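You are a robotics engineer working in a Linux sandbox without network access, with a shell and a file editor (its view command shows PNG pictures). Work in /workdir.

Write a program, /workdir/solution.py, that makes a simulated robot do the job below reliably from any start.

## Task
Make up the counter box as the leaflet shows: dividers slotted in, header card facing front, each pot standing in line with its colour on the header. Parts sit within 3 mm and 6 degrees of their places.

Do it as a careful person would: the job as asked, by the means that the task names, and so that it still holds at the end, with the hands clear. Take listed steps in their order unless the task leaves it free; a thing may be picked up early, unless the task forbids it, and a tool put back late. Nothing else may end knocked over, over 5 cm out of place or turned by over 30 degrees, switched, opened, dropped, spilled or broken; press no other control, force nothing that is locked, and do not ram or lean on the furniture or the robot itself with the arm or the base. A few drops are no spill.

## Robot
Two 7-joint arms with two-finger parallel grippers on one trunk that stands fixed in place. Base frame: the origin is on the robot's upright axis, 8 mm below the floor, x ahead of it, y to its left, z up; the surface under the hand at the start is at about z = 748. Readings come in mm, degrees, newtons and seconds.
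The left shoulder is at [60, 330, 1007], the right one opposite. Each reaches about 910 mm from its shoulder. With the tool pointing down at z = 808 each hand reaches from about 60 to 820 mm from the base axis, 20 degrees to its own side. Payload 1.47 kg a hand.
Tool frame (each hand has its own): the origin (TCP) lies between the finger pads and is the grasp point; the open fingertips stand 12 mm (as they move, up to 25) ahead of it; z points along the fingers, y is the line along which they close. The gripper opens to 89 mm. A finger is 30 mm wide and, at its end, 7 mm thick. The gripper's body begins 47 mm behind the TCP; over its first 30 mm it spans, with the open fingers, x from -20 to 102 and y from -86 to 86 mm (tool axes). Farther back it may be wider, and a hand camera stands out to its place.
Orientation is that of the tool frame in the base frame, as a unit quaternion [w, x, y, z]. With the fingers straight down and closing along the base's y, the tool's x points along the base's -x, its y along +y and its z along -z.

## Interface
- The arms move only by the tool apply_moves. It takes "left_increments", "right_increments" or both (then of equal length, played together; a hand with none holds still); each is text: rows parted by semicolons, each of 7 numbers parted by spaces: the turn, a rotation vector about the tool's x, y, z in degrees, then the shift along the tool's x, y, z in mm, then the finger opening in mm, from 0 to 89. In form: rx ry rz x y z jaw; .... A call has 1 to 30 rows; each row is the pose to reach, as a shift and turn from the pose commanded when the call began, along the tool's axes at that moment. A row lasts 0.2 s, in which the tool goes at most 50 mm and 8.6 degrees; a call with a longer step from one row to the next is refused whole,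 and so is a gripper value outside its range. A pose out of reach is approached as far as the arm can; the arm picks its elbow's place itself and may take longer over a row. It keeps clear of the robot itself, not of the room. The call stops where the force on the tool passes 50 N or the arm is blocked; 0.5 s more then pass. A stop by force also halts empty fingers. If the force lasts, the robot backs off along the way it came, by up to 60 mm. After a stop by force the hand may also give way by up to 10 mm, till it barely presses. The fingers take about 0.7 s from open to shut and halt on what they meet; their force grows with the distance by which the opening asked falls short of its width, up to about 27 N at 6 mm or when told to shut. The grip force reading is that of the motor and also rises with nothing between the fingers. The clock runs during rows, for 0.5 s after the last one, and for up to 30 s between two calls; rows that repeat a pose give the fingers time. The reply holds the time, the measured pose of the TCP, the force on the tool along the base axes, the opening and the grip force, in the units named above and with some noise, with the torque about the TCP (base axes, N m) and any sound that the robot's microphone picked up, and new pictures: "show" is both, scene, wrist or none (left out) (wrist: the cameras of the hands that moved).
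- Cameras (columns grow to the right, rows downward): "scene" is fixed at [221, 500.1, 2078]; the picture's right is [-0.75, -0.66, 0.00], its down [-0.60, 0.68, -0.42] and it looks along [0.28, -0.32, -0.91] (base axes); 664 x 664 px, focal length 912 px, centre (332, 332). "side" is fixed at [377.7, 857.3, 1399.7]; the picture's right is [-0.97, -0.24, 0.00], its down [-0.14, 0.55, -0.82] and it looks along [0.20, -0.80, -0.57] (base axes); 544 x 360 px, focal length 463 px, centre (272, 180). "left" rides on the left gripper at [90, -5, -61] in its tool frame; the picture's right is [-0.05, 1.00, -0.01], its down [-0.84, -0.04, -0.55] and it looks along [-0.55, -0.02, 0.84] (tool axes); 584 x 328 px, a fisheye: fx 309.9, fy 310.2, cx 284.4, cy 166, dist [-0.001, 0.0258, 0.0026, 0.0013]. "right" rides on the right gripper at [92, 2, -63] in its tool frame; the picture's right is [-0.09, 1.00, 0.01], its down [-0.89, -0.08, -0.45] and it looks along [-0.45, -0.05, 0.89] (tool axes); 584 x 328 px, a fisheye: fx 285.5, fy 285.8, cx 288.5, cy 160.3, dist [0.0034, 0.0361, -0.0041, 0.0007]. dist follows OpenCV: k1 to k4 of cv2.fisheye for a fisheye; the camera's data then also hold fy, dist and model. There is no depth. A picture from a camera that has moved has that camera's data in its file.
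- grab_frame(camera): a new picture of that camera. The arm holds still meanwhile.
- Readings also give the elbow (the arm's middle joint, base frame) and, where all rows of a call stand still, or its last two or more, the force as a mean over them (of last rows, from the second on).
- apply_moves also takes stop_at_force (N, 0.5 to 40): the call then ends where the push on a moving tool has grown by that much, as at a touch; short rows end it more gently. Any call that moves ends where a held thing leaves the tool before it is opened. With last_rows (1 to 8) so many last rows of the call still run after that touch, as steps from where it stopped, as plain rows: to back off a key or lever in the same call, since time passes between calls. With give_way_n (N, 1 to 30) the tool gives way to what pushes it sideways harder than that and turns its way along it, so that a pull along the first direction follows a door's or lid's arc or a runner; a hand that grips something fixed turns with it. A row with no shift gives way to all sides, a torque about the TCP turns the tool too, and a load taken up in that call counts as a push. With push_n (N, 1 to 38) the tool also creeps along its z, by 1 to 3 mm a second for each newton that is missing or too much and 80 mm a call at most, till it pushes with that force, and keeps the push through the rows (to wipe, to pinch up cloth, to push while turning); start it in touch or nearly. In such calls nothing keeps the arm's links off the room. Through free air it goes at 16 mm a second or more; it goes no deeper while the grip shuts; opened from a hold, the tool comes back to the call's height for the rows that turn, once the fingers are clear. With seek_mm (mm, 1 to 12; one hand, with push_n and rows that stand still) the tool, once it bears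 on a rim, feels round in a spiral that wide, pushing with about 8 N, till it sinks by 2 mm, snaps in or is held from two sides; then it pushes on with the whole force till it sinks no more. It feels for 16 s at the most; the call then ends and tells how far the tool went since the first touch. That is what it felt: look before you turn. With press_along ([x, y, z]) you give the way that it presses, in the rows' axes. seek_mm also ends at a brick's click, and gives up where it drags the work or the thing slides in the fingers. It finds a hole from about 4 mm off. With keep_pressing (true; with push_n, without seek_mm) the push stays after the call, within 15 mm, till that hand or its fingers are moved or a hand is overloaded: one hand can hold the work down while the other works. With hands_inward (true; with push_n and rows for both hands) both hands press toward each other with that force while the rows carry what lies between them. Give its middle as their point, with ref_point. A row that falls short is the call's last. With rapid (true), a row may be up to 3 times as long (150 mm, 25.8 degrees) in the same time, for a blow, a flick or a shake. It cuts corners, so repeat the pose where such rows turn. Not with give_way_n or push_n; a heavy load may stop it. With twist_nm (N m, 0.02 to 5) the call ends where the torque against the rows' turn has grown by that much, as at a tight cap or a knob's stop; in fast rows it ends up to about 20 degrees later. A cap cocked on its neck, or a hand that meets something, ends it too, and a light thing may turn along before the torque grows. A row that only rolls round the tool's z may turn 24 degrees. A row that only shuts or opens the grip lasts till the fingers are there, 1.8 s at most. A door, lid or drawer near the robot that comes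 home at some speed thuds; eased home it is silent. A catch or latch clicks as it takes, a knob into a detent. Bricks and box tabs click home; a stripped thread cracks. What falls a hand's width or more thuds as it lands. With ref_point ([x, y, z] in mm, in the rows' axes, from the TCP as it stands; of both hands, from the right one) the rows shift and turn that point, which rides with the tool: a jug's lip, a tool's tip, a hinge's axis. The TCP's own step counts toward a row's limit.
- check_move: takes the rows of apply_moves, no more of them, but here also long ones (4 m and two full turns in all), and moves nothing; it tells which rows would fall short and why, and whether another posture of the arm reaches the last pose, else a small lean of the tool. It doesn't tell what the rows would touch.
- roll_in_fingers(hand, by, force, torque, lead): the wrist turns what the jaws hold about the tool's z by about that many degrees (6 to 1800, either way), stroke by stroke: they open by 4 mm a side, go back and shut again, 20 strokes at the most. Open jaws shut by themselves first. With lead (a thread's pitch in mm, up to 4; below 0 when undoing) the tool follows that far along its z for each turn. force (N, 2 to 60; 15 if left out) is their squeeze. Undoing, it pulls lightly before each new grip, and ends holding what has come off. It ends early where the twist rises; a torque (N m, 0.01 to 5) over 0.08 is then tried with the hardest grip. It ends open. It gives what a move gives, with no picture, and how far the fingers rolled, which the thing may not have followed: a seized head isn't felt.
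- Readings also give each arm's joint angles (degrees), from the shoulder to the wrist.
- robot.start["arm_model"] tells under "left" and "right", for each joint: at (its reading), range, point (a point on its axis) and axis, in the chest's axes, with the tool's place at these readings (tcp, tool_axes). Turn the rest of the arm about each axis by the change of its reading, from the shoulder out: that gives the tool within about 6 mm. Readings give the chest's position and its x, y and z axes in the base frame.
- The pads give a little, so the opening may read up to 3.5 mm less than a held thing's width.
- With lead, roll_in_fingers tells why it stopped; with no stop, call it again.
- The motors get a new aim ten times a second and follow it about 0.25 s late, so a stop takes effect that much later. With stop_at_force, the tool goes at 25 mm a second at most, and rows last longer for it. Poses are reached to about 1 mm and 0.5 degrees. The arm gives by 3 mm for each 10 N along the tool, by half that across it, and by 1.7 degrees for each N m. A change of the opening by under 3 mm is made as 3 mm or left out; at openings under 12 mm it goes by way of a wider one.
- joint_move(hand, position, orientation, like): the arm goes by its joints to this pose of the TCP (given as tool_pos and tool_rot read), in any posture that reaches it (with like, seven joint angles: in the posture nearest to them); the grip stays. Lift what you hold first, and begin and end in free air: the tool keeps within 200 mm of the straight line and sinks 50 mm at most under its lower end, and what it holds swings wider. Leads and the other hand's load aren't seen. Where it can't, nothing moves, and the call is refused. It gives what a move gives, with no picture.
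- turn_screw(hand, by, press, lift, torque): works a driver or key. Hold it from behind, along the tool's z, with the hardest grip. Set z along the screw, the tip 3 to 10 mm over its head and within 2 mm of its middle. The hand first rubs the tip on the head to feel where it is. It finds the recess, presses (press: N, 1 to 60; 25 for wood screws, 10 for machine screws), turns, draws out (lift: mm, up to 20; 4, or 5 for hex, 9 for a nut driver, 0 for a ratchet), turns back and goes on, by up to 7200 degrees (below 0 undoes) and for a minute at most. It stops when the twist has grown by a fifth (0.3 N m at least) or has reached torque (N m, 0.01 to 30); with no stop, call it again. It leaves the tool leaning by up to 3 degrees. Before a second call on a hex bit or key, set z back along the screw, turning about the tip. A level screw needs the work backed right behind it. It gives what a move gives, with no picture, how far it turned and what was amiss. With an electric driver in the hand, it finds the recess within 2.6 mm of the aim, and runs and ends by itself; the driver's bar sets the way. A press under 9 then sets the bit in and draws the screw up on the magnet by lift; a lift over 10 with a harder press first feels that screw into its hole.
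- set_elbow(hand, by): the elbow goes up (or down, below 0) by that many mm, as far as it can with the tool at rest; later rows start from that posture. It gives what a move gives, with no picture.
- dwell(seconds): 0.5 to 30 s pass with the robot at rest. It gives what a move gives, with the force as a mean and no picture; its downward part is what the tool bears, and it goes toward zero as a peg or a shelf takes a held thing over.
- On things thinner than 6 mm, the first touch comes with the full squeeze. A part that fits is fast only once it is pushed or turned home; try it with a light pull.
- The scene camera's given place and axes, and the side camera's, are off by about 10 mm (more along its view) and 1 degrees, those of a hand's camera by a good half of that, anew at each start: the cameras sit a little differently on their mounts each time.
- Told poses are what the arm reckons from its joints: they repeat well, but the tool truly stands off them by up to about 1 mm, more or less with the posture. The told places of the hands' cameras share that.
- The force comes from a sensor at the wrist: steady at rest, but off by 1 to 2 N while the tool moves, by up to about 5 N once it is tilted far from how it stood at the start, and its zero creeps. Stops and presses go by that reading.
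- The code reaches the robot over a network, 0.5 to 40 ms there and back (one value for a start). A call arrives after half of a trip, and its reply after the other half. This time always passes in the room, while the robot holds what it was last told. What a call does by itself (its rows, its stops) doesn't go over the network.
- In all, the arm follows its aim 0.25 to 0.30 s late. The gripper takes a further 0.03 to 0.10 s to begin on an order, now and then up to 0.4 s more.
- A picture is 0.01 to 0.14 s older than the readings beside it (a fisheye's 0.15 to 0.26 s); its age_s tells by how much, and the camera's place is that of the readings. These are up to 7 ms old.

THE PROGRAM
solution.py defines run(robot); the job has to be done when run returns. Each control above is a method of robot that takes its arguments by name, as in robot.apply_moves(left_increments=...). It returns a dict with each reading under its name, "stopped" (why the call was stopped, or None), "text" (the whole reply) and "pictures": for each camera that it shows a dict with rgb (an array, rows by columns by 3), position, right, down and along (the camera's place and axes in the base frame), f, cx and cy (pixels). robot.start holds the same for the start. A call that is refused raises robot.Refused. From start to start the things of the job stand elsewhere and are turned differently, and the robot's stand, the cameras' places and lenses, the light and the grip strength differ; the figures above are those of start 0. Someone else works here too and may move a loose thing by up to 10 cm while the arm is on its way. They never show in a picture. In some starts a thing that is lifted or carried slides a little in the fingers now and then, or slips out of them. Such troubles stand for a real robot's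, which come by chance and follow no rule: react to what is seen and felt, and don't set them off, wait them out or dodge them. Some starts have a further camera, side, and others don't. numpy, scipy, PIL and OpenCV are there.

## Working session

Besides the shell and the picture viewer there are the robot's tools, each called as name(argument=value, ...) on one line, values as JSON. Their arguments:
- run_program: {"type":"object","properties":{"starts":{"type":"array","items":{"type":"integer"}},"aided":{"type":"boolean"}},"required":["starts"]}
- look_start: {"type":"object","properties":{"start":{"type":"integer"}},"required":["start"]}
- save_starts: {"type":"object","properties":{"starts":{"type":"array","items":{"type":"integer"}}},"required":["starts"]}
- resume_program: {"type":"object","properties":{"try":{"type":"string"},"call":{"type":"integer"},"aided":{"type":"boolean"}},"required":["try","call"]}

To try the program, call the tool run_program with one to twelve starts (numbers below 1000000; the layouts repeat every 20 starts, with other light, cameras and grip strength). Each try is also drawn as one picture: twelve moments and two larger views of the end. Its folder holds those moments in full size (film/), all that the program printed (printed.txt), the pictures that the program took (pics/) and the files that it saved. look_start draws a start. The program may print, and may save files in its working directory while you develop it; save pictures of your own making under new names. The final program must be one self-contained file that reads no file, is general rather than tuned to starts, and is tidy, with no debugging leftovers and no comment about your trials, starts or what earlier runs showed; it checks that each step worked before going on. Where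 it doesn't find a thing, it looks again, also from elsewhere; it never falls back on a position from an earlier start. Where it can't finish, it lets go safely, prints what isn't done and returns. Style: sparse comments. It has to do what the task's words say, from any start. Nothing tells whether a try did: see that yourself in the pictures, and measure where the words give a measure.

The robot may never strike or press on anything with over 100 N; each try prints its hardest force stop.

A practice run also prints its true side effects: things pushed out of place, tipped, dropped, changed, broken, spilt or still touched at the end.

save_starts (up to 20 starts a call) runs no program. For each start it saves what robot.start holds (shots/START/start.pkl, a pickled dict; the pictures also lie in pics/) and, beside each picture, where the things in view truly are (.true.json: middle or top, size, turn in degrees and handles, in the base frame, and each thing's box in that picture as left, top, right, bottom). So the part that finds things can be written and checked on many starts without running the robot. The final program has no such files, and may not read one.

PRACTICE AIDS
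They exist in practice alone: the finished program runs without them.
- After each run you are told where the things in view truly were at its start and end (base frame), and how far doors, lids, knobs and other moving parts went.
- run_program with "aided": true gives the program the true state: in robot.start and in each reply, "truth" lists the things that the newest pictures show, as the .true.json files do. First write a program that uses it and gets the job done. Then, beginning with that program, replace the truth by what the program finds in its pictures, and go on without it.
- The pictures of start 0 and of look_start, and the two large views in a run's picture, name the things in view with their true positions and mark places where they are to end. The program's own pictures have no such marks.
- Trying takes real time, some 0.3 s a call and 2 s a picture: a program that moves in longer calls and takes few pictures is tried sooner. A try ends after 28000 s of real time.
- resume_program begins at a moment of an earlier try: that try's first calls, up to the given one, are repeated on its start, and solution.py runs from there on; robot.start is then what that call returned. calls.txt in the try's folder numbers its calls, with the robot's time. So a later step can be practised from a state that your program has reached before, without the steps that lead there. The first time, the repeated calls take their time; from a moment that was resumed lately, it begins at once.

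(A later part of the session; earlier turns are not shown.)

```bash
cd /workdir && cat src/p2b_shapes.py src/p3_view.py
```

```text
# ---------------------------------------------------------------- shapes

# Box frame: middle of the liner's rim, x to the back, y to the left.
RIM, DEPTH, PITCH, ROW = 48.3, 41.7, 53.0, 26.5
LINER_IN, LINER_OUT = np.array([51.4, 130.6]), np.array([55.7, 134.9])
CHANNEL = 60.0
POT_RADIUS, POT_HEIGHT = 19.0, 58.0
RACK_HEIGHT, RACK_FLOOR = 18.0, 6.0
PATCH_WIDTH, PATCH_LOW, PATCH_HIGH = 47.0, 56.0, 87.0
HUES = {"red": 2.0, "gold": 41.0, "green": 140.0, "blue": 222.0, "purple": 278.0}


@dataclass(frozen=True)
class Kind:
    """A card. Its frame lies in the middle of its lower edge, x along it, z up."""
    name: str
    length: float
    height: float
    rack: tuple
    slots: tuple = (0.0,)
    notches: tuple = ()
    notched: tuple = (0.0, 0.0)

    @property
    def pinch(self):
        return 18.0 if self is SHORT else 21.0

    @property
    def flips(self):
        """The ways round in which it may sit."""
        return [Pose()] if self is HEADER else [Pose(), flat_pose(0, 0, 0, 180)]

    @property
    def middle(self):
        return self.height / 2 * EZ

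    @property
    def block(self):
        return block((-self.length / 2, self.length / 2), (-1.5, 1.5), (0, self.height))


LONG = Kind("long divider", 269.0, 38.0, (80.0, 22.0), notches=(-79.5, -26.5, 26.5, 79.5), notched=(19.0, 38.0))
SHORT = Kind("short divider", 110.0, 38.0, (45.0, 76.0), (-54.0, -18.0, 18.0, 54.0), (0.0,), (0.0, 19.0))
HEADER = Kind("header card", 268.0, 125.0, (80.0, 22.0))


def block(x, y, z):
    return np.sort(np.array([x, y, z], float).T, axis=0)


def rack_block(kind):
    return block((-kind.rack[0], kind.rack[0]), (-kind.rack[1], kind.rack[1]),
                 (-RACK_FLOOR, RACK_HEIGHT - RACK_FLOOR))


def rack_bars(kind):
    """The rack as the bars between its slots."""
    cuts = [-kind.rack[1], *(slot + side for slot in kind.slots for side in (-2, 2)), kind.rack[1]]
    return [block(rack_block(kind)[:, 0], y, rack_block(kind)[:, 2]) for y in zip(cuts[::2], cuts[1::2])]


def lattice(*ranges, step):
    axes = [np.linspace(lo, hi, int(np.ceil((hi - lo) / step)) + 1) for lo, hi in ranges]
    return np.stack(np.meshgrid(*axes, indexing="ij"), -1).reshape(-1, len(ranges))


def corners(b):
    return np.array(list(itertools.product(*b.T)))


def block_distance(b, points):
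    d = np.maximum(b[0] - points, points - b[1])
    return np.linalg.norm(np.maximum(d, 0), axis=-1) + np.minimum(d.max(-1), 0)


def finger_blocks(jaw):
    tip, half = tip_depth(jaw), jaw / 2
    return [block(x, (s * y0, s * y1), z) for s in (-1, 1) for x, y0, y1, z in (
        ((-15, 15), half, half + 7, (tip - 10, tip)),
        ((-15, 15), half, half + 13, (tip - 44, tip - 10)),
        ((-15, 15), half, half + 28, (tip - 60, tip - 44)),
        ((-8, 8), half, half + 47, (tip - 90, tip - 60)))]


POT = [block((-a, a), (-b, b), (0, POT_HEIGHT)) for a, b in ((19, 8), (15, 15), (8, 19))]
BOX = [block((-60, 66), (-139, 139), (-RIM, -DEPTH)),
       block((-60, -LINER_IN[0]), (-139, 139), (-RIM, 0)), block((LINER_IN[0], 66), (-139, 139), (-RIM, 0)),
       block((-60, 66), (-139, -LINER_IN[1]), (-RIM, 0)), block((-60, 66), (LINER_IN[1], 139), (-RIM, 0))]
LINER_SEAMS = [block((-x, x), (-y, y), (z - 1, z)) for (x, y), z in ((LINER_OUT, 0), (LINER_IN, -DEPTH))]
BODY = [block((-38, 38), (-57, 57), (-160, -47)), block((-63, -38), (-23, 23), (-121, -81)),
        block((68, 112), (-22, 22), (-100, -52)), block((38, 68), (-10, 10), (-130, -90)),
        block((-50, 50), (-50, 50), (-270, -160))]


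def skin(blocks, step):
    """Points on the surfaces of the blocks."""
    filled = [(b, lattice(*b.T, step=step)) for b in blocks]
    return np.vstack([points[block_distance(b, points) > -1e-6] for b, points in filled])


@lru_cache(maxsize=None)
def hand_points(jaw):
    return np.vstack([skin(finger_blocks(jaw), 7.5), skin(BODY, 16)])


@dataclass(eq=False)
class Thing:
    """A rigid thing: blocks in the frame `pose`."""
    name: str
    pose: Pose
    blocks: list
    kind: object = None


def distances(points, things, enough=25.0):
    """From each point to the nearest of the things, up to `enough`."""
    least = np.full(np.shape(points)[:-1], float(enough))
    for thing in things:
        local, bounds = thing.pose.inv()(points), np.vstack(thing.blocks)
        near = np.all((local > bounds.min(0) - enough) & (local < bounds.max(0) + enough), axis=-1)
        if near.any():
            least[near] = np.min([least[near], *(block_distance(b, local[near]) for b in thing.blocks)], axis=0)
    return least


def clearance(points, things, enough=25.0):
    return distances(points, things, enough).min()


def blocked(eye, points, blocks):
    """Whether the line of sight to each point passes through one of the blocks."""
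    hit = np.zeros(len(points), bool)
    d = points - eye
    d = np.where(np.abs(d) < 1e-6, 1e-6, d)
    for b in blocks:
        t = np.sort(((b + [[0.1], [-0.1]] - eye)[:, None] / d), axis=0)
        hit |= (t[0].max(1) < np.minimum(t[1].min(1), 1.0)) & (t[1].min(1) > 0)
    return hit


def segment(a, b, step):
    """Rows of point and direction along an edge."""
    a, b = np.array(a, float), np.array(b, float)
    count = max(1, round(np.linalg.norm(b - a) / step))
    points = a + np.outer((np.arange(count) + 0.5) / count, b - a)
    return np.hstack([points, np.tile(unit(b - a), (count, 1))])


def block_edges(b, step):
    return np.vstack([segment(p, q, step) for p, q in itertools.combinations(corners(b), 2)
                      if np.count_nonzero(p != q) == 1 and np.abs(p - q).max() > 4])


# ---------------------------------------------------------------- pictures

class View:
    """A picture with its camera; `arm.mount` corrects the told place of a hand camera."""

    def __init__(self, picture, arm=None):
        self.told, self.arm = told_camera(picture), arm
        self.tool, self.jaw = (arm.pose, arm.gap) if arm else (None, None)
        self.focal = np.array([picture["f"], picture.get("fy", picture["f"])])
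        self.centre = np.array([picture["cx"], picture["cy"]])
        self.dist = np.array(picture["dist"]) if picture.get("model") == "fisheye" else None
        self.rgb = np.asarray(picture["rgb"], np.float32)
        self.size = np.array(self.rgb.shape[1::-1])
        self.cache = {}
        self.balance()
        self.free = np.ones(self.rgb.shape[:2], np.float32)
        if arm:
            self.free = self.without([Thing("fingers", self.tool, finger_blocks(self.jaw))]).free

    def without(self, things):
        """The same picture with these things masked out."""
        view, free = copy.copy(self), np.ones_like(self.free)
        for thing in things:
            for b in thing.blocks:
                points = thing.pose(lattice(*(b + [[-1.5], [1.5]]).T, step=15))
                outline = self.project(points[(points - self.camera.p) @ self.camera.R[:, 2] > 20])
                if len(outline):
                    cv2.fillConvexPoly(free, cv2.convexHull(np.rint(outline).astype(np.int32)), 0)
        view.free = self.free * cv2.erode(free, np.ones((7, 7)))
        return view

    def balance(self):
        """Takes the grey table as white, then works out hue and saturation."""
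        smooth = cv2.GaussianBlur(self.rgb, (0, 0), 0.8) + 2
        pixels = smooth[::4, ::4].reshape(-1, 3)
        pixels = pixels[(pixels.min(1) > 45) & (pixels.max(1) < 245)]
        tint = np.log(pixels / pixels[:, 1:2]) if len(pixels) else np.zeros((1, 3))
        white = np.zeros(3)
        for width in (0.3, 0.2, 0.12, 0.08, 0.08):
            near = np.linalg.norm(tint - white, axis=1) < width
            if near.sum() > 50:
                white = np.median(tint[near], axis=0)
        self.white = np.exp(white).astype(np.float32)
        self.colour = smooth / self.white
        self.hue, self.sat, self.value = cv2.split(cv2.cvtColor(self.colour, cv2.COLOR_RGB2HSV))

    @property
    def camera(self):
        return self.told.nudged(self.arm.mount[:3], self.arm.mount[3:]) if self.arm else self.told

    def project(self, points, camera=None):
        camera = camera or self.camera
        c = (np.asarray(points) - camera.p) @ camera.R
        if self.dist is None:
            return self.centre + self.focal * c[..., :2] / np.maximum(c[..., 2:], 1e-3)
        r = np.maximum(np.hypot(c[..., 0], c[..., 1]), 1e-9)
        t = np.arctan2(r, c[..., 2])
        bent = t * np.polyval(np.r_[self.dist[::-1], 1], np.minimum(t * t, 2.0))
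        return self.centre + self.focal * c[..., :2] * (bent / r)[..., None]

    def rays(self, uv):
        xy = (np.asarray(uv, float) - self.centre) / self.focal
        if self.dist is None:
            return unit(np.concatenate([xy, np.ones_like(xy[..., :1])], -1)) @ self.camera.R.T
        t = bent = np.linalg.norm(xy, axis=-1, keepdims=True)
        for _ in range(8):
            t = bent / np.polyval(np.r_[self.dist[::-1], 1], t * t)
        return np.concatenate([unit(xy) * np.sin(t), np.cos(t)], -1) @ self.camera.R.T

    def on_level(self, uv, z):
        d, eye = self.rays(uv), self.camera.p
        return eye + d * (z - eye[2]) / np.minimum(d[..., 2:], -1e-3)

    def inside(self, uv, margin=3):
        return np.all((uv >= margin) & (uv <= self.size - 1 - margin), axis=-1)

    def clear(self, uv):
        return self.inside(uv) & (self.sample(self.free, uv, cv2.INTER_NEAREST) > 0)

    def feature(self, function, *arguments):
        if (function, arguments) not in self.cache:
            self.cache[function, arguments] = function(self, *arguments).astype(np.float32)
        return self.cache[function, arguments]

    def blurred(self, width, feature=None):
        if (width, feature) not in self.cache:
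            image = self.feature(*feature) if feature else self.rgb
            self.cache[width, feature] = cv2.GaussianBlur(image, (0, 0), 0.7 * width)
        return self.cache[width, feature]

    @staticmethod
    def sample(image, uv, mode=cv2.INTER_LINEAR):
        flat = np.clip(uv, -10, 1e4).reshape(-1, 2).astype(np.float32)
        padded = np.pad(flat, ((0, -len(flat) % 1024), (0, 0))).reshape(-1, 1024, 2)
        out = cv2.remap(image, padded, None, mode, borderMode=cv2.BORDER_REPLICATE)
        return out.reshape(-1, *image.shape[2:])[:len(flat)].reshape(*uv.shape[:-1], *image.shape[2:])
```

```bash
cd /workdir && cat src/p4_match.py
```

```text
# ---------------------------------------------------------------- matching

def ramp(x, zero, one):
    return np.clip((x - zero) / (one - zero), 0, 1)


def hue_off(view, hue):
    return np.abs(wrap(view.hue - hue))


def brown(view):
    return ramp(hue_off(view, 32), 16, 10) * ramp(view.sat, 0.18, 0.36) * ramp(view.sat, 0.84, 0.74)


def warmth(view):
    return (view.colour[..., 0] - view.colour[..., 2]) * ramp(view.sat, 0.8, 0.7)


def dark(view):
    return ramp(view.value, 75, 50) * ramp(view.sat, 0.45, 0.3)


def pale(view):
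    return ramp(view.sat, 0.3, 0.18)


def whiteness(view):
    return 100 * np.log(view.colour.min(-1) + 12)


def whiter_than_table(view):
    white = view.feature(whiteness)
    return ramp(white - np.median(white[view.sat < 0.2]), 0, 40)


def tone(view, width):
    return np.log(view.blurred(width) + 12)


def golden(view):
    return view.sat + wrap(view.hue - HUES["gold"]) / 70 + view.value / 1500


def board_shade(views, box):
    """How golden the empty box looks to a camera; gold paint has to look more so."""
    points = box(lattice((-50, 50), (-128, 128), (0, 0), step=6))
    return np.median([view.sample(golden(view), view.project(points)) for view in views])


def painted(view, colour):
    if colour == "gold":
        return ramp(hue_off(view, 43), 16, 9) * ramp(golden(view) - view.arm.board, 0.04, 0.15) * ramp(view.sat, 0.28, 0.38)
    return ramp(hue_off(view, HUES[colour]), 24, 17) * ramp(view.sat, 0.28, 0.38)


def vivid(view):
    return np.max([painted(view, colour) for colour in HUES], axis=0)


def tint(view, colour):
    """How far each pixel leans towards the colour."""
    pure = np.cos(np.radians(HUES[colour] - np.array([0, 120, 240])))
    return 210 * np.log(view.blurred(0.7) / view.white + 100) @ pure


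BROWN, DARK, VIVID = (brown,), (dark,), (vivid,)


def top_scores(views, layers, yaws, level, area, cell=3.0):
    """Slides layers of (feature, height, points, weight) over the table; gives places and scores by yaw."""
    r = int(np.ceil(max(np.linalg.norm(points, axis=1).max() for _, _, points, _ in layers) / cell)) + 2
    xs, ys = (lo + cell * np.arange(-r, int((hi - lo) / cell) + r + 1) for lo, hi in area)
    grid = np.stack(np.meshgrid(xs, ys, indexing="ij"), -1)
    maps = {}
    for feature, z, _, _ in layers:
        if (feature, z) not in maps:
            total, seen = np.zeros((2, *grid.shape[:2]), np.float32)
            points = np.dstack([grid, np.full(grid.shape[:2], level + z)])
            for view in views:
                uv = view.project(points)
                weight = view.clear(uv) * view.focal[0] ** 2 / np.sum((points - view.camera.p) ** 2, -1)
                total += view.sample(view.feature(*feature), uv) * weight
                seen += weight
            maps[feature, z] = total / np.maximum(seen, 1e-3)
    scores = []
    for yaw in yaws:
        kernels = {key: np.zeros((2 * r + 1, 2 * r + 1), np.float32) for key in maps}
        for feature, z, points, weight in layers:
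            at = np.rint(points @ turn(yaw * EZ)[:2, :2].T / cell).astype(int) + r
            np.add.at(kernels[feature, z], tuple(at.T), weight / len(points))
        scores.append(sum(cv2.matchTemplate(maps[key], kernels[key], cv2.TM_CCORR) for key in maps))
    return grid[r:-r, r:-r], np.array(scores)


def top_search(views, layers, yaws, level, area):
    places, scores = top_scores(views, layers, yaws, level, area)
    k, i, j = np.unravel_index(scores.argmax(), scores.shape)
    return flat_pose(*places[i, j], level, yaws[k]), scores[k, i, j]


def patch(x, y, hole=(0, 0)):
    points = lattice((-x, x), (-y, y), step=2.5)
    return points[(np.abs(points) >= hole).any(1)]


def around(point, reach):
    return [(v - reach, v + reach) for v in point[:2]]


def edge_normals(view, points, directions, camera=None):
    uv = view.project(points, camera)
    along = unit(view.project(points + 0.5 * directions, camera) - uv)
    return uv, along[..., ::-1] * [-1, 1]


def edge_strength(view, points, directions, width, feature=None):
    """The change of colour across edges or, given a feature, its rise towards their right side."""
    uv, normal = edge_normals(view, points, directions)
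    image = view.blurred(width, feature)
    step = view.sample(image, uv + width * normal) - view.sample(image, uv - width * normal)
    step = step if feature else np.linalg.norm(step, axis=-1)
    return step / (np.abs(step) + 30)


def hidden_from(eye, points, things):
    behind = np.zeros(len(points), bool)
    for thing in things:
        back = thing.pose.inv()
        behind |= blocked(back(eye), back(points), thing.blocks)
    return behind


def hidden(view, points, things):
    return hidden_from(view.camera.p, points, things)


def depth_map(view, things):
    """How far each pixel sees before it meets one of the things; zero where the picture is masked."""
    depth = 1e4 * np.pad(view.free[1:-1, 1:-1], 1)
    rays = view.rays(np.indices(depth.shape)[::-1].transpose(1, 2, 0)).astype(np.float32)
    for thing in things:
        eye = thing.pose.inv()(view.camera.p)
        for b in thing.blocks:
            uv = view.project(thing.pose(lattice(*b.T, step=40)))
            (u0, v0), (u1, v1) = np.clip([uv.min(0) - 2, uv.max(0) + 3], 0, view.size).astype(int)
            t0, t1 = (b - eye)[:, None, None] / (rays[v0:v1, u0:u1] @ thing.pose.R + 1e-9)
            enters, leaves = np.minimum(t0, t1).max(-1), np.maximum(t0, t1).min(-1)
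            part = depth[v0:v1, u0:u1]
            np.copyto(part, enters, where=(0 < enters) & (enters < np.minimum(leaves, part)))
    return depth


def climb(score, seeds, spans, pivot, rounds=12):
    """Lets many poses climb `score` in ever finer steps and weeds them out; gives the best and its score."""
    chance = np.random.default_rng(0)
    p, R = np.array([seed.p for seed in seeds]), np.array([seed.R for seed in seeds])
    for k in range(rounds):
        count = max(16, 160 // len(p))
        steps = chance.normal(size=(len(p), count, 6)) * spans * 0.06 ** (k / rounds)
        steps[:, 0] = 0
        tried_R = R[:, None] @ turn(steps[..., 3:].reshape(-1, 3)).reshape(-1, count, 3, 3)
        tried_p = p[:, None] + (steps[..., :3] + pivot) @ R.transpose(0, 2, 1) - tried_R @ pivot
        scores = score(tried_p.reshape(-1, 3), tried_R.reshape(-1, 3, 3)).reshape(-1, count)
        kept = np.argsort(-scores.max(1))[:max(1, round(0.62 * len(p)))]
        best = kept, scores.argmax(1)[kept]
        p, R = tried_p[best], tried_R[best]
    return Pose(p[0], R[0]), scores.max()


def carried(p, R, points):
    return p[:, None] + points @ R.transpose(0, 2, 1)


def visible_edges(view, pose, edges, blocks, others=()):
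    points = pose(edges[:, :3])
    return edges[view.clear(view.project(points)) & ~hidden(view, points, [Thing("", pose, blocks), *others])]


def edge_search(views, pose, edges, blocks, spans, others=(), feature=None, finest=0.12):
    """Searches the pose that lays the model's edges on the pictures' edges.

    spans: half ranges of shift and turn, in the model's axes. Gives the pose and its mean score.
    """
    spans = np.array(spans, float)
    lever = np.array([np.linalg.norm(np.cross(edges[:, :3], axis), axis=1).max() for axis in np.eye(3)])
    per_mm = np.r_[np.ones(3), np.degrees(1 / np.maximum(lever, 1))]
    free = np.count_nonzero(spans)
    step = max(1.0, (np.prod(2 * (spans / per_mm)[spans > 0]) / 5000) ** (1 / free))
    score = 0.0
    while step > finest:
        axes = [np.arange(-np.ceil(s / (step * k)), np.ceil(s / (step * k)) + 0.5) * step * k
                for s, k in zip(spans, per_mm)]
        tries = np.stack(np.meshgrid(*axes, indexing="ij"), -1).reshape(-1, 6)
        p, R = pose(tries[:, :3]), pose.R @ turn(tries[:, 3:])
        total, count = np.zeros(len(tries)), 0
        for view in views:
            seen = visible_edges(view, pose, edges, blocks, others)
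            if len(seen):
                pixel = np.linalg.norm(pose.p - view.camera.p) / view.focal[0]
                width = max(1.0, round(1.4 * step / pixel) / 2)
                for k in np.array_split(np.arange(len(p)), len(p) // 150 + 1):
                    points, directions = carried(p[k], R[k], seen[:, :3]), carried(0 * p[k], R[k], seen[:, 3:])
                    total[k] += edge_strength(view, points, directions, width, feature).sum(1)
                count += len(seen)
        total /= max(count, 1)
        best = total.argmax()
        pose, score = Pose(p[best], R[best]), total[best]
        spans, step = np.where(spans > 0, 1.99 * step * per_mm, 0), step / 2
    return pose, score


def trace(view, image, points, directions, brighter, reach, camera=None):
    """Finds, across each edge, the steepest rise of `image` towards the brighter side (else the right)."""
    uv, normal = edge_normals(view, points, directions, camera)
    if brighter is not None:
        normal *= np.sign(np.sum((view.project(points + 0.5 * brighter, camera) - uv) * normal, -1))[:, None]
    s = np.arange(-reach - 1, reach + 1.01, 0.25)
    values = view.sample(image, uv[:, None] + s[:, None] * normal[:, None], cv2.INTER_CUBIC)
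    rise = values[:, 4:] - values[:, :-4]
    k = np.clip(rise.argmax(1), 1, rise.shape[1] - 2)
    before, peak, after = (rise[np.arange(len(k)), k + d] for d in (-1, 0, 1))
    at = s[k + 2] + 0.25 * np.clip(0.5 * (before - after) / np.minimum(before - 2 * peak + after, -1e-6), -1, 1)
    found = uv + at[:, None] * normal
    return found, normal, (peak > 6) & (peak >= before) & (peak >= after) & view.clear(found)


# ---------------------------------------------------------------- the box

def liner_edges():
    """Rows of point, direction, brighter side and facing for the top of the liner."""
    rows = []
    for s in (-1, 1):
        for out, along, runs, gaps in (
                (s * EX, EY, [k * PITCH + d for k in range(-2, 3) for d in np.linspace(-16, 16, 5)], LONG.notches),
                (s * EY, EX, [d for d in np.linspace(-45, 45, 14) if abs(d) > 8], (0.0,))):
            inner, outer = out * np.r_[LINER_IN, 0], out * np.r_[LINER_OUT, 0]
            for d in runs:
                rows.append([outer + d * along, along, -out, 0 * EZ])
                rows.append([inner + d * along, along, out, -out])
            for d, e in itertools.product(gaps, (-1, 1)):
                rows.append([(inner + outer) / 2 + (d + 4.8 * e) * along, out, e * along, 0 * EZ])
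    return np.array(rows)


LINER = liner_edges()
OUTLINE = np.abs(LINER[:, 0, :2] / LINER_OUT).max(1) > 0.999
BOX_LAYERS = [(BROWN, 0, patch(53, 132, (30, 110)), 0.7), (BROWN, 0, patch(30, 110), 0.3),
              (BROWN, 0, patch(69, 148, (58, 137)), -1.0)]
ROUGH_BOX = [(BROWN, 0, patch(50, 128), 1.0), (BROWN, 0, patch(80, 159, (63, 142)), -0.5),
             (DARK, -10, patch(75, 154, (55, 134)), 0.5)]


@dataclass
class Lock:
    """The liner as traced in one picture, and the box's pose as that camera alone has it."""
    view: View
    box: Pose
    points: np.ndarray
    found: np.ndarray
    normals: np.ndarray

    def misfit(self, box, camera):
        return np.sum((self.view.project(box(self.points), camera) - self.found) * self.normals, -1)


def lock_box(view, guess, reaches=(4, 2, 1.5), others=()):
    camera, box, lock = view.camera, guess, None
    for reach in reaches:
        points, directions, brighter, facing = (LINER[:, k] @ box.R.T for k in range(4))
        points = points + box.p
        image = view.feature(warmth) if reach > 4 else view.blurred(0.7)[..., 0].copy()
        found, normals, ok = trace(view, image, points, directions, brighter, reach, camera)
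        ok &= OUTLINE if reach > 4 else ~facing.any(1) | (np.sum(unit(camera.p - points) * facing, 1) > 0.15)
        ok &= ~hidden(view, points, others)
        if ok.sum() < 25:
            return None
        lock = Lock(view, box, LINER[ok, 0], found[ok], normals[ok])
        start = guess.inv() @ box
        fit = least_squares(lambda x: np.r_[lock.misfit(guess.nudged(x[:3], x[3:]), camera), x[:3] / 40, x[3:] / 2],
                            np.r_[start.p, rotvec(start.R)], loss="soft_l1" if reach > 4 else "cauchy",
                            f_scale=0.5, max_nfev=30)
        box = lock.box = guess.nudged(fit.x[:3], fit.x[3:])
    good = np.abs(lock.misfit(box, camera)) < 0.8
    lengthwise = np.abs(LINER[ok, 2, 1]) > 0.5
    if good.mean() < 0.7 or min((good & lengthwise).sum(), (good & ~lengthwise).sum()) < 8 or box.tilt > 2.5:
        return None
    return Lock(view, box, lock.points[good], lock.found[good], lock.normals[good])


def calibrate(locks):
    """The level box and the camera mount that fit one hand's pictures best."""
    def misfit(x):
        box, mount, slips = flat_pose(*x[:4]), x[4:10], x[10:].reshape(-1, 6)
        parts = [lock.misfit(box, lock.view.told.nudged(mount[:3] + slip[:3], mount[3:] + slip[3:]))
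                 for lock, slip in zip(locks, slips)]
        return np.r_[np.concatenate(parts), mount[:3] / 5, mount[3:] / 0.6, (slips / np.repeat([0.4, 0.1], 3)).ravel()]

    first = locks[0].box
    x = least_squares(misfit, np.r_[first.p, first.yaw, locks[0].view.arm.mount, np.zeros(6 * len(locks))]).x
    return flat_pose(*x[:4]), x[4:10]
```

```bash
cd /workdir && cat src/p5_find.py
```

```text
# ---------------------------------------------------------------- cards

def strips(x, y):
    """Points of the strips x[0] <= |x| <= x[1], y[0] <= |y| <= y[1]."""
    return np.vstack([lattice(x, y, step=2.5) * signs for signs in itertools.product((-1, 1), repeat=2)])


def rack_layers(kind, slots):
    """What a rack with cards in these slots looks like, by height over the cards' lower edge."""
    x, y = kind.rack
    end = kind.length / 2
    cards = np.vstack([patch(end - 3, 0) + [0, slot] for slot in slots])
    beyond = np.vstack([strips((end + 6, end + 16), (0, 0)) + [0, slot] for slot in slots])
    if kind is HEADER:
        patches = np.vstack([patch(21, 0) + [k * PITCH, 0] for k in range(-2, 3)])
        return [(VIVID, 60, patches, 0.3), (VIVID, 83, patches, 0.3), (DARK, 22, cards, 0.2), (DARK, 48, cards, 0.2),
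                (DARK, 35, beyond, -0.2), (VIVID, 48, cards, -0.2), (VIVID, 95, cards, -0.2)]
    return [(BROWN, 12, patch(x - 2, y - 2), 0.4), (BROWN, 20, cards, 0.3), (BROWN, 34, cards, 0.3),
            (BROWN, 20, beyond, -0.3), (BROWN, 12, strips((0, x), (y + 12, y + 22)), -0.3),
            (BROWN, 12, strips((x + 14, x + 26), (y, y + 12)), -0.2)]


def card_edges(kind, step=6.0):
    edges = [block_edges(kind.block, step)]
    for x, side, face in itertools.product(kind.notches, (-1.8, 1.8), (-1.5, 1.5)):
        edges.append(segment(*((x + side, face, z) for z in kind.notched), step))
    for x in (-kind.length / 2, kind.length / 2):
        edges += [segment((x, -0.8, kind.height), (x, 0.8, kind.height), 0.5)]
    if kind is HEADER:
        for k in range(-2, 3):
            x = (k * PITCH - PATCH_WIDTH / 2, k * PITCH + PATCH_WIDTH / 2)
            edges += [segment((u, 1.5, PATCH_LOW + 4), (u, 1.5, PATCH_HIGH - 4), step) for u in x]
            edges += [segment((x[0] + 4, 1.5, z), (x[1] - 4, 1.5, z), 2 * step) for z in (PATCH_LOW, PATCH_HIGH)]
    return np.vstack(edges)


def rack_model(kind, slots):
    edges = [block_edges(b, 12) for b in ([rack_block(kind)] if slots else rack_bars(kind))]
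    edges += [card_edges(kind, 12) + slot * np.eye(6)[1] for slot in slots]
    return np.vstack(edges), [rack_block(kind)] + [kind.block + slot * EY for slot in slots]


def find_rack(views, kind, slots, yaws, table, area, others):
    """The pose of a rack with its cards, or None."""
    pose, likeness = top_search([view.without(others) for view in views], rack_layers(kind, slots),
                                yaws, table + RACK_FLOOR, area)
    if likeness < 0.45:
        return None
    edges, blocks = rack_model(kind, slots)
    views = sorted(views, key=lambda view: -len(visible_edges(view, pose, edges, blocks, others))
                   / np.linalg.norm(view.camera.p - pose.p))[:3]
    pose, sharpness = edge_search(views, pose, edges, blocks, (10, 8, 0, 0, 0, 5), others)
    print('      rack',kind.name,round(likeness,2),round(sharpness,2))  #DEV
    return pose if sharpness > 0.3 else None


def read_header(views, pose, others):
    """The colours of the header's patches, from left to right as the robot sees them."""
    votes = np.zeros((5, len(HUES)))
    for view, k in itertools.product(views, range(5)):
        points = pose(lattice((-20, 20), (1.5, 1.5), (PATCH_LOW + 3, PATCH_HIGH - 3), step=5) + (2 - k) * PITCH * EX)
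        uv = view.project(points)
        uv = uv[view.clear(uv) & ~hidden(view, points, others)]
        if len(uv) and pose.inv()(view.camera.p)[1] > 60:
            votes[k] += [view.sample(view.feature(painted, colour), uv).sum() for colour in HUES]
    return [list(HUES)[k] for k in linear_sum_assignment(-votes)[1]]


def face_rows(kind):
    """Rows of point, direction, length and paint along the borders on a card; their inside lies along y x direction."""
    def frame(x, z, step, paint):
        ring = [(x[0], 0, z[0]), (x[0], 0, z[1]), (x[1], 0, z[1]), (x[1], 0, z[0])]
        return [(a, b, step / (1 + (a[0] == b[0])), paint) for a, b in zip(ring, ring[1:] + ring[:1])]

    sides = frame((-kind.length / 2, kind.length / 2), (0, kind.height), kind.length / 14, 0)
    for x in kind.notches:
        sides += frame((x + 1.8, x - 1.8), kind.notched, 12, 0)[::2]
    for x in PITCH * np.arange(-2, 3) if kind is HEADER else ():
        sides += frame((x - PATCH_WIDTH / 2, x + PATCH_WIDTH / 2), (PATCH_LOW, PATCH_HIGH), 30, 1)
    return np.array([(*row, np.linalg.norm(np.subtract(a, b)) / len(segment(a, b, step)), paint)
                     for a, b, step, paint in sides for row in segment(a, b, step)])


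LIKE_CARD = 0.07


class CardMatch:
    """Scores poses of a card by how well the face that each camera sees stands out as an even patch of board."""

    def __init__(self, views, kind, others):
        self.views, self.kind, self.others, self.rows = views, kind, others, face_rows(kind)
        self.maps = [np.dstack([view.feature(brown), view.feature(dark), view.feature(vivid), depth_map(view, others)])
                     for view in views]
        self.fresh = [unexplained(view, others, maps[..., 3].copy()) for view, maps in zip(views, self.maps)]

    def sums(self, p, R, width):
        """The evidence for each pose, and the length of outline that shows."""
        along, length, on_patch = carried(0 * p, R, self.rows[:, 3:6]), self.rows[:, 6], self.rows[:, 7] > 0
        inward = np.cross(R[:, None, :, 1], along)
        agreed, shown = np.zeros((2, len(p)))
        for view, maps, fresh in zip(self.views, self.maps, self.fresh):
            facing = np.sum(unit(view.camera.p - p - R @ self.kind.middle) * R[..., 1], -1)[:, None]
            printed = (facing > 0) & (self.kind is HEADER)
            points = carried(p + 1.5 * np.sign(facing) * R[..., 1], R, self.rows[:, :3])
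            uv, deep = view.project(points), view.project(points + 9 * inward)
            normal = unit(view.project(points + along) - uv)[..., ::-1] * [-width, width]
            normal *= np.sign(np.sum(normal * (deep - uv), -1, keepdims=True))
            tones = [view.sample(view.feature(tone, width), at) for at in (uv - normal, uv + normal, (uv + deep) / 2, deep)]
            edge, *within = (1 - 1 / (1 + 5 * np.linalg.norm(a - b, axis=-1)) for a, b in zip(tones, tones[1:]))
            seen = (view.sample(maps, uv + 1.5 * normal) + view.sample(maps, deep)) / 2
            coloured = np.where(on_patch, seen[..., 2], np.where(printed, seen[..., 1:3].max(-1), seen[..., 0]))
            evidence = coloured * (edge * view.sample(fresh, uv) + 0.2 - 0.7 * np.maximum(*within)) - 0.25
            in_sight = np.linalg.norm(view.camera.p - points, axis=-1) < view.sample(maps, uv)[..., 3] + 1
            weight = length * in_sight * (printed | ~on_patch) * ramp(np.abs(facing), 0.15, 0.45)
            agreed += np.sum(weight * evidence, 1)
            shown += weight.sum(1)
        sunk = self.sunk(carried(p, R, self.rows[~on_patch, :3]))
        return agreed - len(self.views) * sunk @ length[~on_patch], shown

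    def sunk(self, points):
        """One for points that lie deep in something solid; the box has its slots."""
        total = np.zeros(points.shape[:-1])
        for thing in self.others:
            if thing.name in ("table", "box", "rack", "backdrop"):
                local = thing.pose.inv()(points)
                depth = np.max([np.minimum(local - b[0], b[1] - local).min(-1) for b in thing.blocks], axis=0)
                if thing.blocks is BOX:
                    depth *= np.abs(local[..., [0, 0, 1, 1, 1, 1]] - (0, CHANNEL, *LONG.notches)).min(-1) > 2.5
                total += ramp(depth, 1.5, 4) * (1 if thing.blocks is BOX else 0.5)
        return total

    def best(self, seeds, spans, pivot, width):
        """The best pose near the seeds, and its mean evidence."""
        spans = np.array(spans, float)
        pose, _ = climb(lambda p, R: self.sums(p, R, width)[0], seeds, spans, pivot)
        pose, score = climb(lambda p, R: self.sums(p, R, 1.0)[0], [pose] * 3, spans / 3, pivot)
        whole = 2 * (self.kind.length + self.kind.height) * len(self.views)
        shown = self.sums(pose.p[None], pose.R[None], 1.0)[1][0]
        return self.polish(pose, spans > 0), 2 * score / (shown + whole)

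    def polish(self, pose, free):
        kind, edges = self.kind, card_edges(self.kind, self.kind.length / 28)
        seen = [(view, visible_edges(view, pose, edges, [kind.block], self.others)) for view in self.views]

        def sharpness(p, R):
            return sum((edge_strength(view, carried(p, R, rows[:, :3]), carried(0 * p, R, rows[:, 3:]), 1.0).sum(1)
                        for view, rows in seen if len(rows)), np.zeros(len(p)))

        return climb(sharpness, [pose], free * np.array([0.7, 0.7, 0.7, 1.5, 80 / kind.length, 80 / kind.length]), kind.middle)[0]

    def in_fingers(self, guess, pinch, scale, spans=(3, 0, 2, 0, 1.5, 0)):
        """The pose of a card that may have slid in its own plane, and its mean evidence."""
        seeds = [guess.nudged(pinch + (x, 0, z), angle * EY).nudged(-pinch) for x, z, angle in itertools.product(
            *(lattice((-span * scale, span * scale), step=step)[:, 0] for span, step in ((7, 7), (8, 4), (9, 3))))]
        p, R = np.array([seed.p for seed in seeds]), np.array([seed.R for seed in seeds])
        pose, likeness = self.best([seeds[k] for k in np.argsort(-self.sums(p, R, 2.5)[0])[:80]], spans, pinch, 1.5)
        d=guess.inv()@pose; print('      measure',scale,round(likeness,2),d(pinch)-pinch,rotvec(d.R))  #DEV
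        return pose, likeness

    def strokes(self, view, maps, fresh, near):
        """The longest straight borders of board in a picture that no known thing accounts for, as pairs of pixels."""
        detector = cv2.createLineSegmentDetector()
        found = [detector.detect(np.uint8(np.clip(100 * view.feature(tone, 1.0)[..., k] - 300, 0, 255)))[0] for k in (0, 2)]
        ends = np.vstack([np.zeros((1, 2, 2))] + [lines.reshape(-1, 2, 2) for lines in found if lines is not None])
        run = ends[:, 1:] - ends[:, :1]
        uv, normal = ends[:, :1] + np.linspace(0.1, 0.9, 9)[:, None] * run, unit(run)[..., ::-1] * [-3, 3]
        board = np.maximum(*(view.sample(maps, uv + s * normal)[..., :1 + (self.kind is HEADER)].max(-1) for s in (-1, 1)))
        miss = np.linalg.norm(np.cross(view.rays(uv), near - view.camera.p), axis=-1)
        worth = np.mean(board * view.sample(fresh, uv) * view.clear(uv) * (miss < self.kind.length / 2 + 130), 1)
        order = np.argsort(-worth ** 2 * np.linalg.norm(run[:, 0], axis=1))[:20]
        return ends[order[worth[order] > 0.15]]

    def lines(self, near, table):
        """Strokes lifted to the heights at which the other pictures show them too, the best first."""
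        heights, steps, lines = table + lattice((0, 132), (0, 132), step=3), np.linspace(0.05, 0.95, 7)[:, None], []
        for view, maps, fresh in zip(self.views, self.maps, self.fresh):
            for stroke in self.strokes(view, maps, fresh, near):
                a, b = (view.on_level(stroke[k], heights[:, k:k + 1]) for k in (0, 1))
                length = np.linalg.norm(b - a, axis=1)
                fits = (18 < length) & (length < self.kind.length + 6) & (np.abs(b - a)[:, 2] < 0.8 * length)
                if fits.any():
                    a, b, length = a[fits, None], b[fits, None], length[fits]
                    points = a + steps * (b - a)
                    support = sum((edge_strength(other, points, unit(b - a), 1.5)
                                   * other.sample(marks * other.free, other.project(points))).mean(1)
                                  for other, marks in zip(self.views, self.fresh) if other is not view)
                    k = support.argmax()
                    lines.append((support[k] * length[k] ** 0.3, a[k, 0], b[k, 0]))
        kept = []
        for _, a, b in sorted(lines, key=lambda line: -line[0]):
            new = all(np.linalg.norm(np.cross([a - c, b - c], unit(d - c)), axis=1).max() > 4 for c, d in kept)
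            if new and clearance([(a + b) / 2], self.others) > -3:
                kept.append((a, b))
        return kept[:36]

    def right_way_round(self, pose, before):
        """Notches and print tell how the card lies; where they do not, it has turned as little as may be."""
        middle = self.kind.middle
        ways = [pose.nudged(middle, 180 * axis).nudged(-middle) for axis in (0 * EX, EX, EY, EZ)]
        agreed, _ = self.sums(np.array([way.p for way in ways]), np.array([way.R for way in ways]), 1.0)
        print('      ways',agreed.round(1))  #DEV
        return ways[np.argmax(agreed - [(way.gap(before)[1] - 90 * way.R[:, 0] @ before.R[:, 0]) / 200 for way in ways])]

    def hinged(self, edge, shifts, count):
        """The best poses that have a long edge on the x axis of `edge`, shifted by one of `shifts`."""
        turns = edge.R @ turn(np.arange(0, 360, 10)[:, None] * EX)
        p, R = np.repeat(edge(shifts), len(turns), axis=0), np.tile(turns, (len(shifts), 1, 1))
        if self.kind is HEADER:
            p = np.r_[p, p, p + HEADER.height * R[..., 2], p + HEADER.height * R[..., 2]]
            R = np.concatenate([R @ turn(180 * axis) for axis in (0 * EZ, EZ, EX, EY)])
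        return [Pose(p[k], R[k]) for k in np.argsort(-self.sums(p, R, 2.5)[0])[:count]]

    def search(self, before, table, least):
        """Looks for a card that has fallen from the pose `before`; None if it does not show."""
        kind, fits = self.kind, []
        below = [flat_pose(*before.p[:2], table + z, before.yaw) for z in (1, RACK_FLOOR, RACK_HEIGHT, RIM)]
        seeds = [pose for edge in below for pose in self.hinged(edge, np.arange(-24, 25, 4)[:, None] * EY, 4)]
        lines = self.lines(before(kind.middle), table)
        for first in range(0, len(lines) + 1, 9):
            for a, b in lines[first:first + 9]:
                x, y = unit(b - a), unit(np.cross(EZ, b - a))
                spare = max(0.0, kind.length - np.linalg.norm(b - a)) / 2
                seeds += self.hinged(Pose((a + b) / 2, np.column_stack([x, y, np.cross(x, y)])),
                                     lattice((-spare, spare), step=6 + kind.length / 25) * EX, 3)
            if seeds:
                fits.append(self.best(seeds, (5, 2, 2, 5, 300 / kind.length, 300 / kind.length), kind.middle, 2.0))
                print('      card',kind.name,fits[-1][0](kind.middle).round(),round(fits[-1][0].tilt),round(fits[-1][1],2))  #DEV
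            seeds = []
            if fits[-1][1] > 0.16:
                break
        pose, likeness = max(fits, key=lambda fit: fit[1])
        return self.right_way_round(pose, before) if likeness > least else None


def unexplained(view, things, depth):
    """Nearly zero along the edges that these things show in the picture, one elsewhere."""
    marks = np.ones_like(depth)
    for thing in things:
        if thing.blocks is not POT and thing.name not in ("table", "hand", "backdrop"):
            blocks = thing.blocks + LINER_SEAMS * (thing.blocks is BOX)
            points = thing.pose(np.vstack([block_edges(b, 1.0) for b in blocks])[:, :3])
            uv = view.project(points)
            shows = view.inside(uv) & (np.linalg.norm(points - view.camera.p, axis=1) < view.sample(depth, uv) + 4)
            marks[tuple(np.rint(uv[shows]).astype(int).T[::-1])] = 0.2
    return cv2.erode(marks, np.ones((5, 5)))


# ---------------------------------------------------------------- pots

def circle(count):
    angles = np.linspace(0, 2 * np.pi, count, endpoint=False)
    return np.column_stack([np.cos(angles), np.sin(angles), np.zeros(count)])


def pot_edges(view, pose):
    """The borders of lid and stripe that face the camera, each running with the colour on its right."""
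    eye, out = pose.inv()(view.camera.p), circle(40)
    rows = []
    for radius, z, side, least in ((18.45, 57.2, -1, 0), (18.45, 46.3, 1, 0), (17.8, 36.5, -1, 0.3), (17.8, 30.7, 1, 0.3)):
        points = radius * out + z * EZ
        keep = np.sum(unit(eye - points) * out, 1) > least
        if not rows and eye[2] > z:
            keep, side = ~keep, 1
        rows.append(np.hstack([points, side * np.cross(out, EZ)])[keep])
    return np.vstack(rows)


def fit_pot(view, guess, colour, spans, others=()):
    """Lays lid and stripe on the picture, shifted by up to `spans`; None if no pot is there."""
    feature = (tint, colour)
    start, _ = edge_search([view], guess, pot_edges(view, guess), [], (*spans, 0, 0, 0), others, feature, 0.6)
    rows = visible_edges(view, start, pot_edges(view, start), [], others)
    if len(rows) < 12:
        return None
    found, normals, ok = trace(view, view.feature(*feature), start(rows[:, :3]), rows[:, 3:] @ start.R.T, None, 3)

    def misfit(shift):
        return np.sum((view.project(guess(rows[ok, :3] + shift)) - found[ok]) * normals[ok], 1)

    limit = np.array(spans) + 0.01
    shift = least_squares(lambda x: np.r_[misfit(x), x / limit], np.clip(guess.inv()(start.p), -limit, limit),
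                          bounds=(-limit, limit), loss="cauchy").x
    lid = guess(np.vstack([r * circle(12) for r in (7, 15)]) + shift + POT_HEIGHT * EZ)
    uv = view.project(lid)
    uv = uv[view.clear(uv) & ~hidden(view, lid, others)]
    filled = len(uv) > 6 and np.mean((view.sample(hue_off(view, HUES[colour]), uv) < 20)
                                     & (view.sample(view.sat, uv) > 0.2)) > 0.6
    return guess.nudged(shift) if filled and (np.abs(misfit(shift)) < 2).sum() > max(9, len(rows) / 2) else None


def pot_skin():
    """Rows of point, outward normal times area, and whether the pot is painted there."""
    rows = []
    for z, count, height, paint in ((55, 14, 5.5, 1), (49, 13, 5.5, 1), (41.5, 12, 9, 0), (33.6, 17, 6, 1),
                                    (22, 8, 7, 0), (6, 9, 7, 0)):
        rows += [(*(18.2 * out + z * EZ), *(out * height * 114 / count), paint) for out in circle(count)]
    for z, radius, count, area in ((57.5, 5, 4, 45), (57.5, 11, 9, 40), (57.5, 16, 14, 36), (0, 12, 8, -70)):
        rows += [(*(radius * out + z * EZ), *(area * EZ), z > 0) for out in circle(count)]
    return np.array(rows)


POT_SKIN = pot_skin()
ALL_WAYS = [turn(137.5 * k * EZ) @ turn(np.degrees(np.arccos(c)) * EY) for k, c in enumerate(np.linspace(1, -1, 90))]


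def discs(views, feature, heights, surround, least, table, area):
    """Where the views agree on a pot-sized blob of this feature, the likeliest first."""
    disc = np.vstack([r * circle(3 * r)[:, :2] for r in (4, 9, 13, 16)])
    ring = np.vstack([r * circle(2 * r)[:, :2] for r in (23, 26)])
    peaks = []
    for z in heights:
        places, (scores,) = top_scores(views, [(feature, z, disc, 1.0), (feature, z, ring, surround)], [0], table, area)
        while scores.max() > least:
            place = places[np.unravel_index(scores.argmax(), scores.shape)]
            peaks.append((scores.max(), *place, table + z))
            scores[np.linalg.norm(places - place, axis=-1) < 34] = 0
    return [np.array([x, y, z]) for _, x, y, z in sorted(peaks, reverse=True) if np.hypot(x - 60, abs(y) - 330) < 880][:14]


def lid_places(views, colour, table, area):
    yield from discs(views, (painted, colour), [POT_HEIGHT + 3], -0.7, 0.4, table, area)
    yield from discs(views, (painted, colour), [25, 45, 75, 95, 120], -0.7, 0.12, table, area)


def match_pot(views, colour, standing, seeds, others):
    """The pose in which a pot explains the pictures best, and how well; `standing` wins a close call."""
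    stacks = []
    for view in views:
        depth = depth_map(view, others)
        paint = np.maximum(view.feature(painted, colour), view.feature(brown) * (depth > 2000) * (colour == "gold"))
        stacks.append(np.dstack([2 * paint - 1, view.feature(pale) - 1, depth]))
    is_painted = POT_SKIN[:, 6] > 0

    def sums(p, R):
        points, normals = carried(p, R, POT_SKIN[:, :3]), carried(0 * p, R, POT_SKIN[:, 3:6])
        agreed, shown = np.zeros((2, len(p)))
        for view, stack in zip(views, stacks):
            seen, sight = view.sample(stack, view.project(points)), view.camera.p - points
            far = np.linalg.norm(sight, axis=-1)
            area = np.maximum(np.sum(normals * sight, -1), 0) / far * (far < seen[..., 2] + 3)
            agreed += np.sum(area * np.where(is_painted, seen[..., 0], seen[..., 1]), 1)
            shown += area @ is_painted
        return agreed, shown

    fits = []
    for starts, spans, liking in (([standing] if standing else [], (4, 4, 0, 0, 0, 0), 1.2), (seeds, (6, 6, 6, 12, 12, 0), 1)):
        if starts:
            pose, score = climb(lambda p, R: sums(p, R)[0], starts, spans, 48 * EZ)
            fits.append((score * liking, score / (sums(pose.p[None], pose.R[None])[1][0] + 150), pose))
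            if fits[-1][1] > 0.75:
                break
    _, likeness, pose = max(fits, key=lambda fit: fit[0])
    print('      match',colour,len(views),[(round(f[0]),round(float(f[1]),2)) for f in fits],pose(29*EZ).round(),round(np.degrees(np.arccos(pose.R[2,2])))) if len(fits)>1 or likeness<.75 else None  #DEV
    return pose, likeness


def best_views(views, point, others, count=4):
    seeing = [view for view in views
              if view.clear(view.project(point + 12 * circle(4))).all() and not hidden(view, point[None], others)[0]]
    return sorted(seeing, key=lambda view: np.linalg.norm(view.camera.p - point))[:count]


def ground(box, point):
    """The point on the table, or on the floor of the box, below `point`."""
    inside = np.all(np.abs(box.inv()(point)[:2]) < LINER_IN)
    return np.r_[point[:2], box.p[2] - (DEPTH if inside else RIM)]


def find_pots(views, colour, box, area, others):
    """The two pots of one colour, standing or not, as far as they are seen."""
    found, spent, table = {}, [], box.p[2] - RIM
    masked = [view.without([thing for thing in others if thing.kind is HEADER]) for view in views]
    for lid in lid_places(masked, colour, table, area):
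        near, known = best_views(views, lid, others), [*others, *found]
        if near and clearance(lid[None], known + spent) > 3:
            seeds = [Pose(lid - R @ (48 * EZ), R) for R in ALL_WAYS] if len(near) > 1 else []
            pose, likeness = match_pot(near, colour, Pose(ground(box, lid)), seeds, known)
            core = pose([15 * EZ, 43 * EZ])
            if likeness > 0.5 and min(clearance(core, known), core[:, 2].min() - table) > 6:
                found[Thing(f"{colour} pot", pose, POT, colour)] = likeness
            else:
                spent.append(Thing("no pot", Pose(lid), [block(*[(-20, 20)] * 3)]))
        if sum(likeness > 0.72 for likeness in found.values()) == 2:
            break
    return sorted(found, key=found.get)[-2:]


def fit_upturned(views, top, box, others):
    """The pose of a pot that stands on its lid with its pale bottom near `top`; None if there is none."""
    pose = Pose(ground(box, top) + POT_HEIGHT * EZ, turn(180 * EX))
    near, out = best_views(views, pose.p, others), circle(30)
    if len(near) < 2 or clearance(pose([20 * EZ]), others) < 10:
        return None
    pose, sharpness = edge_search(near, pose, np.hstack([17.6 * out, np.cross(EZ, out)]), [], (9, 9, 0, 0, 0, 0),
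                                  others, (whiteness,), 0.6)
    print('      upturned',pose.p.round(),round(sharpness,2))  #DEV
    return pose if sharpness > 0.31 else None
```

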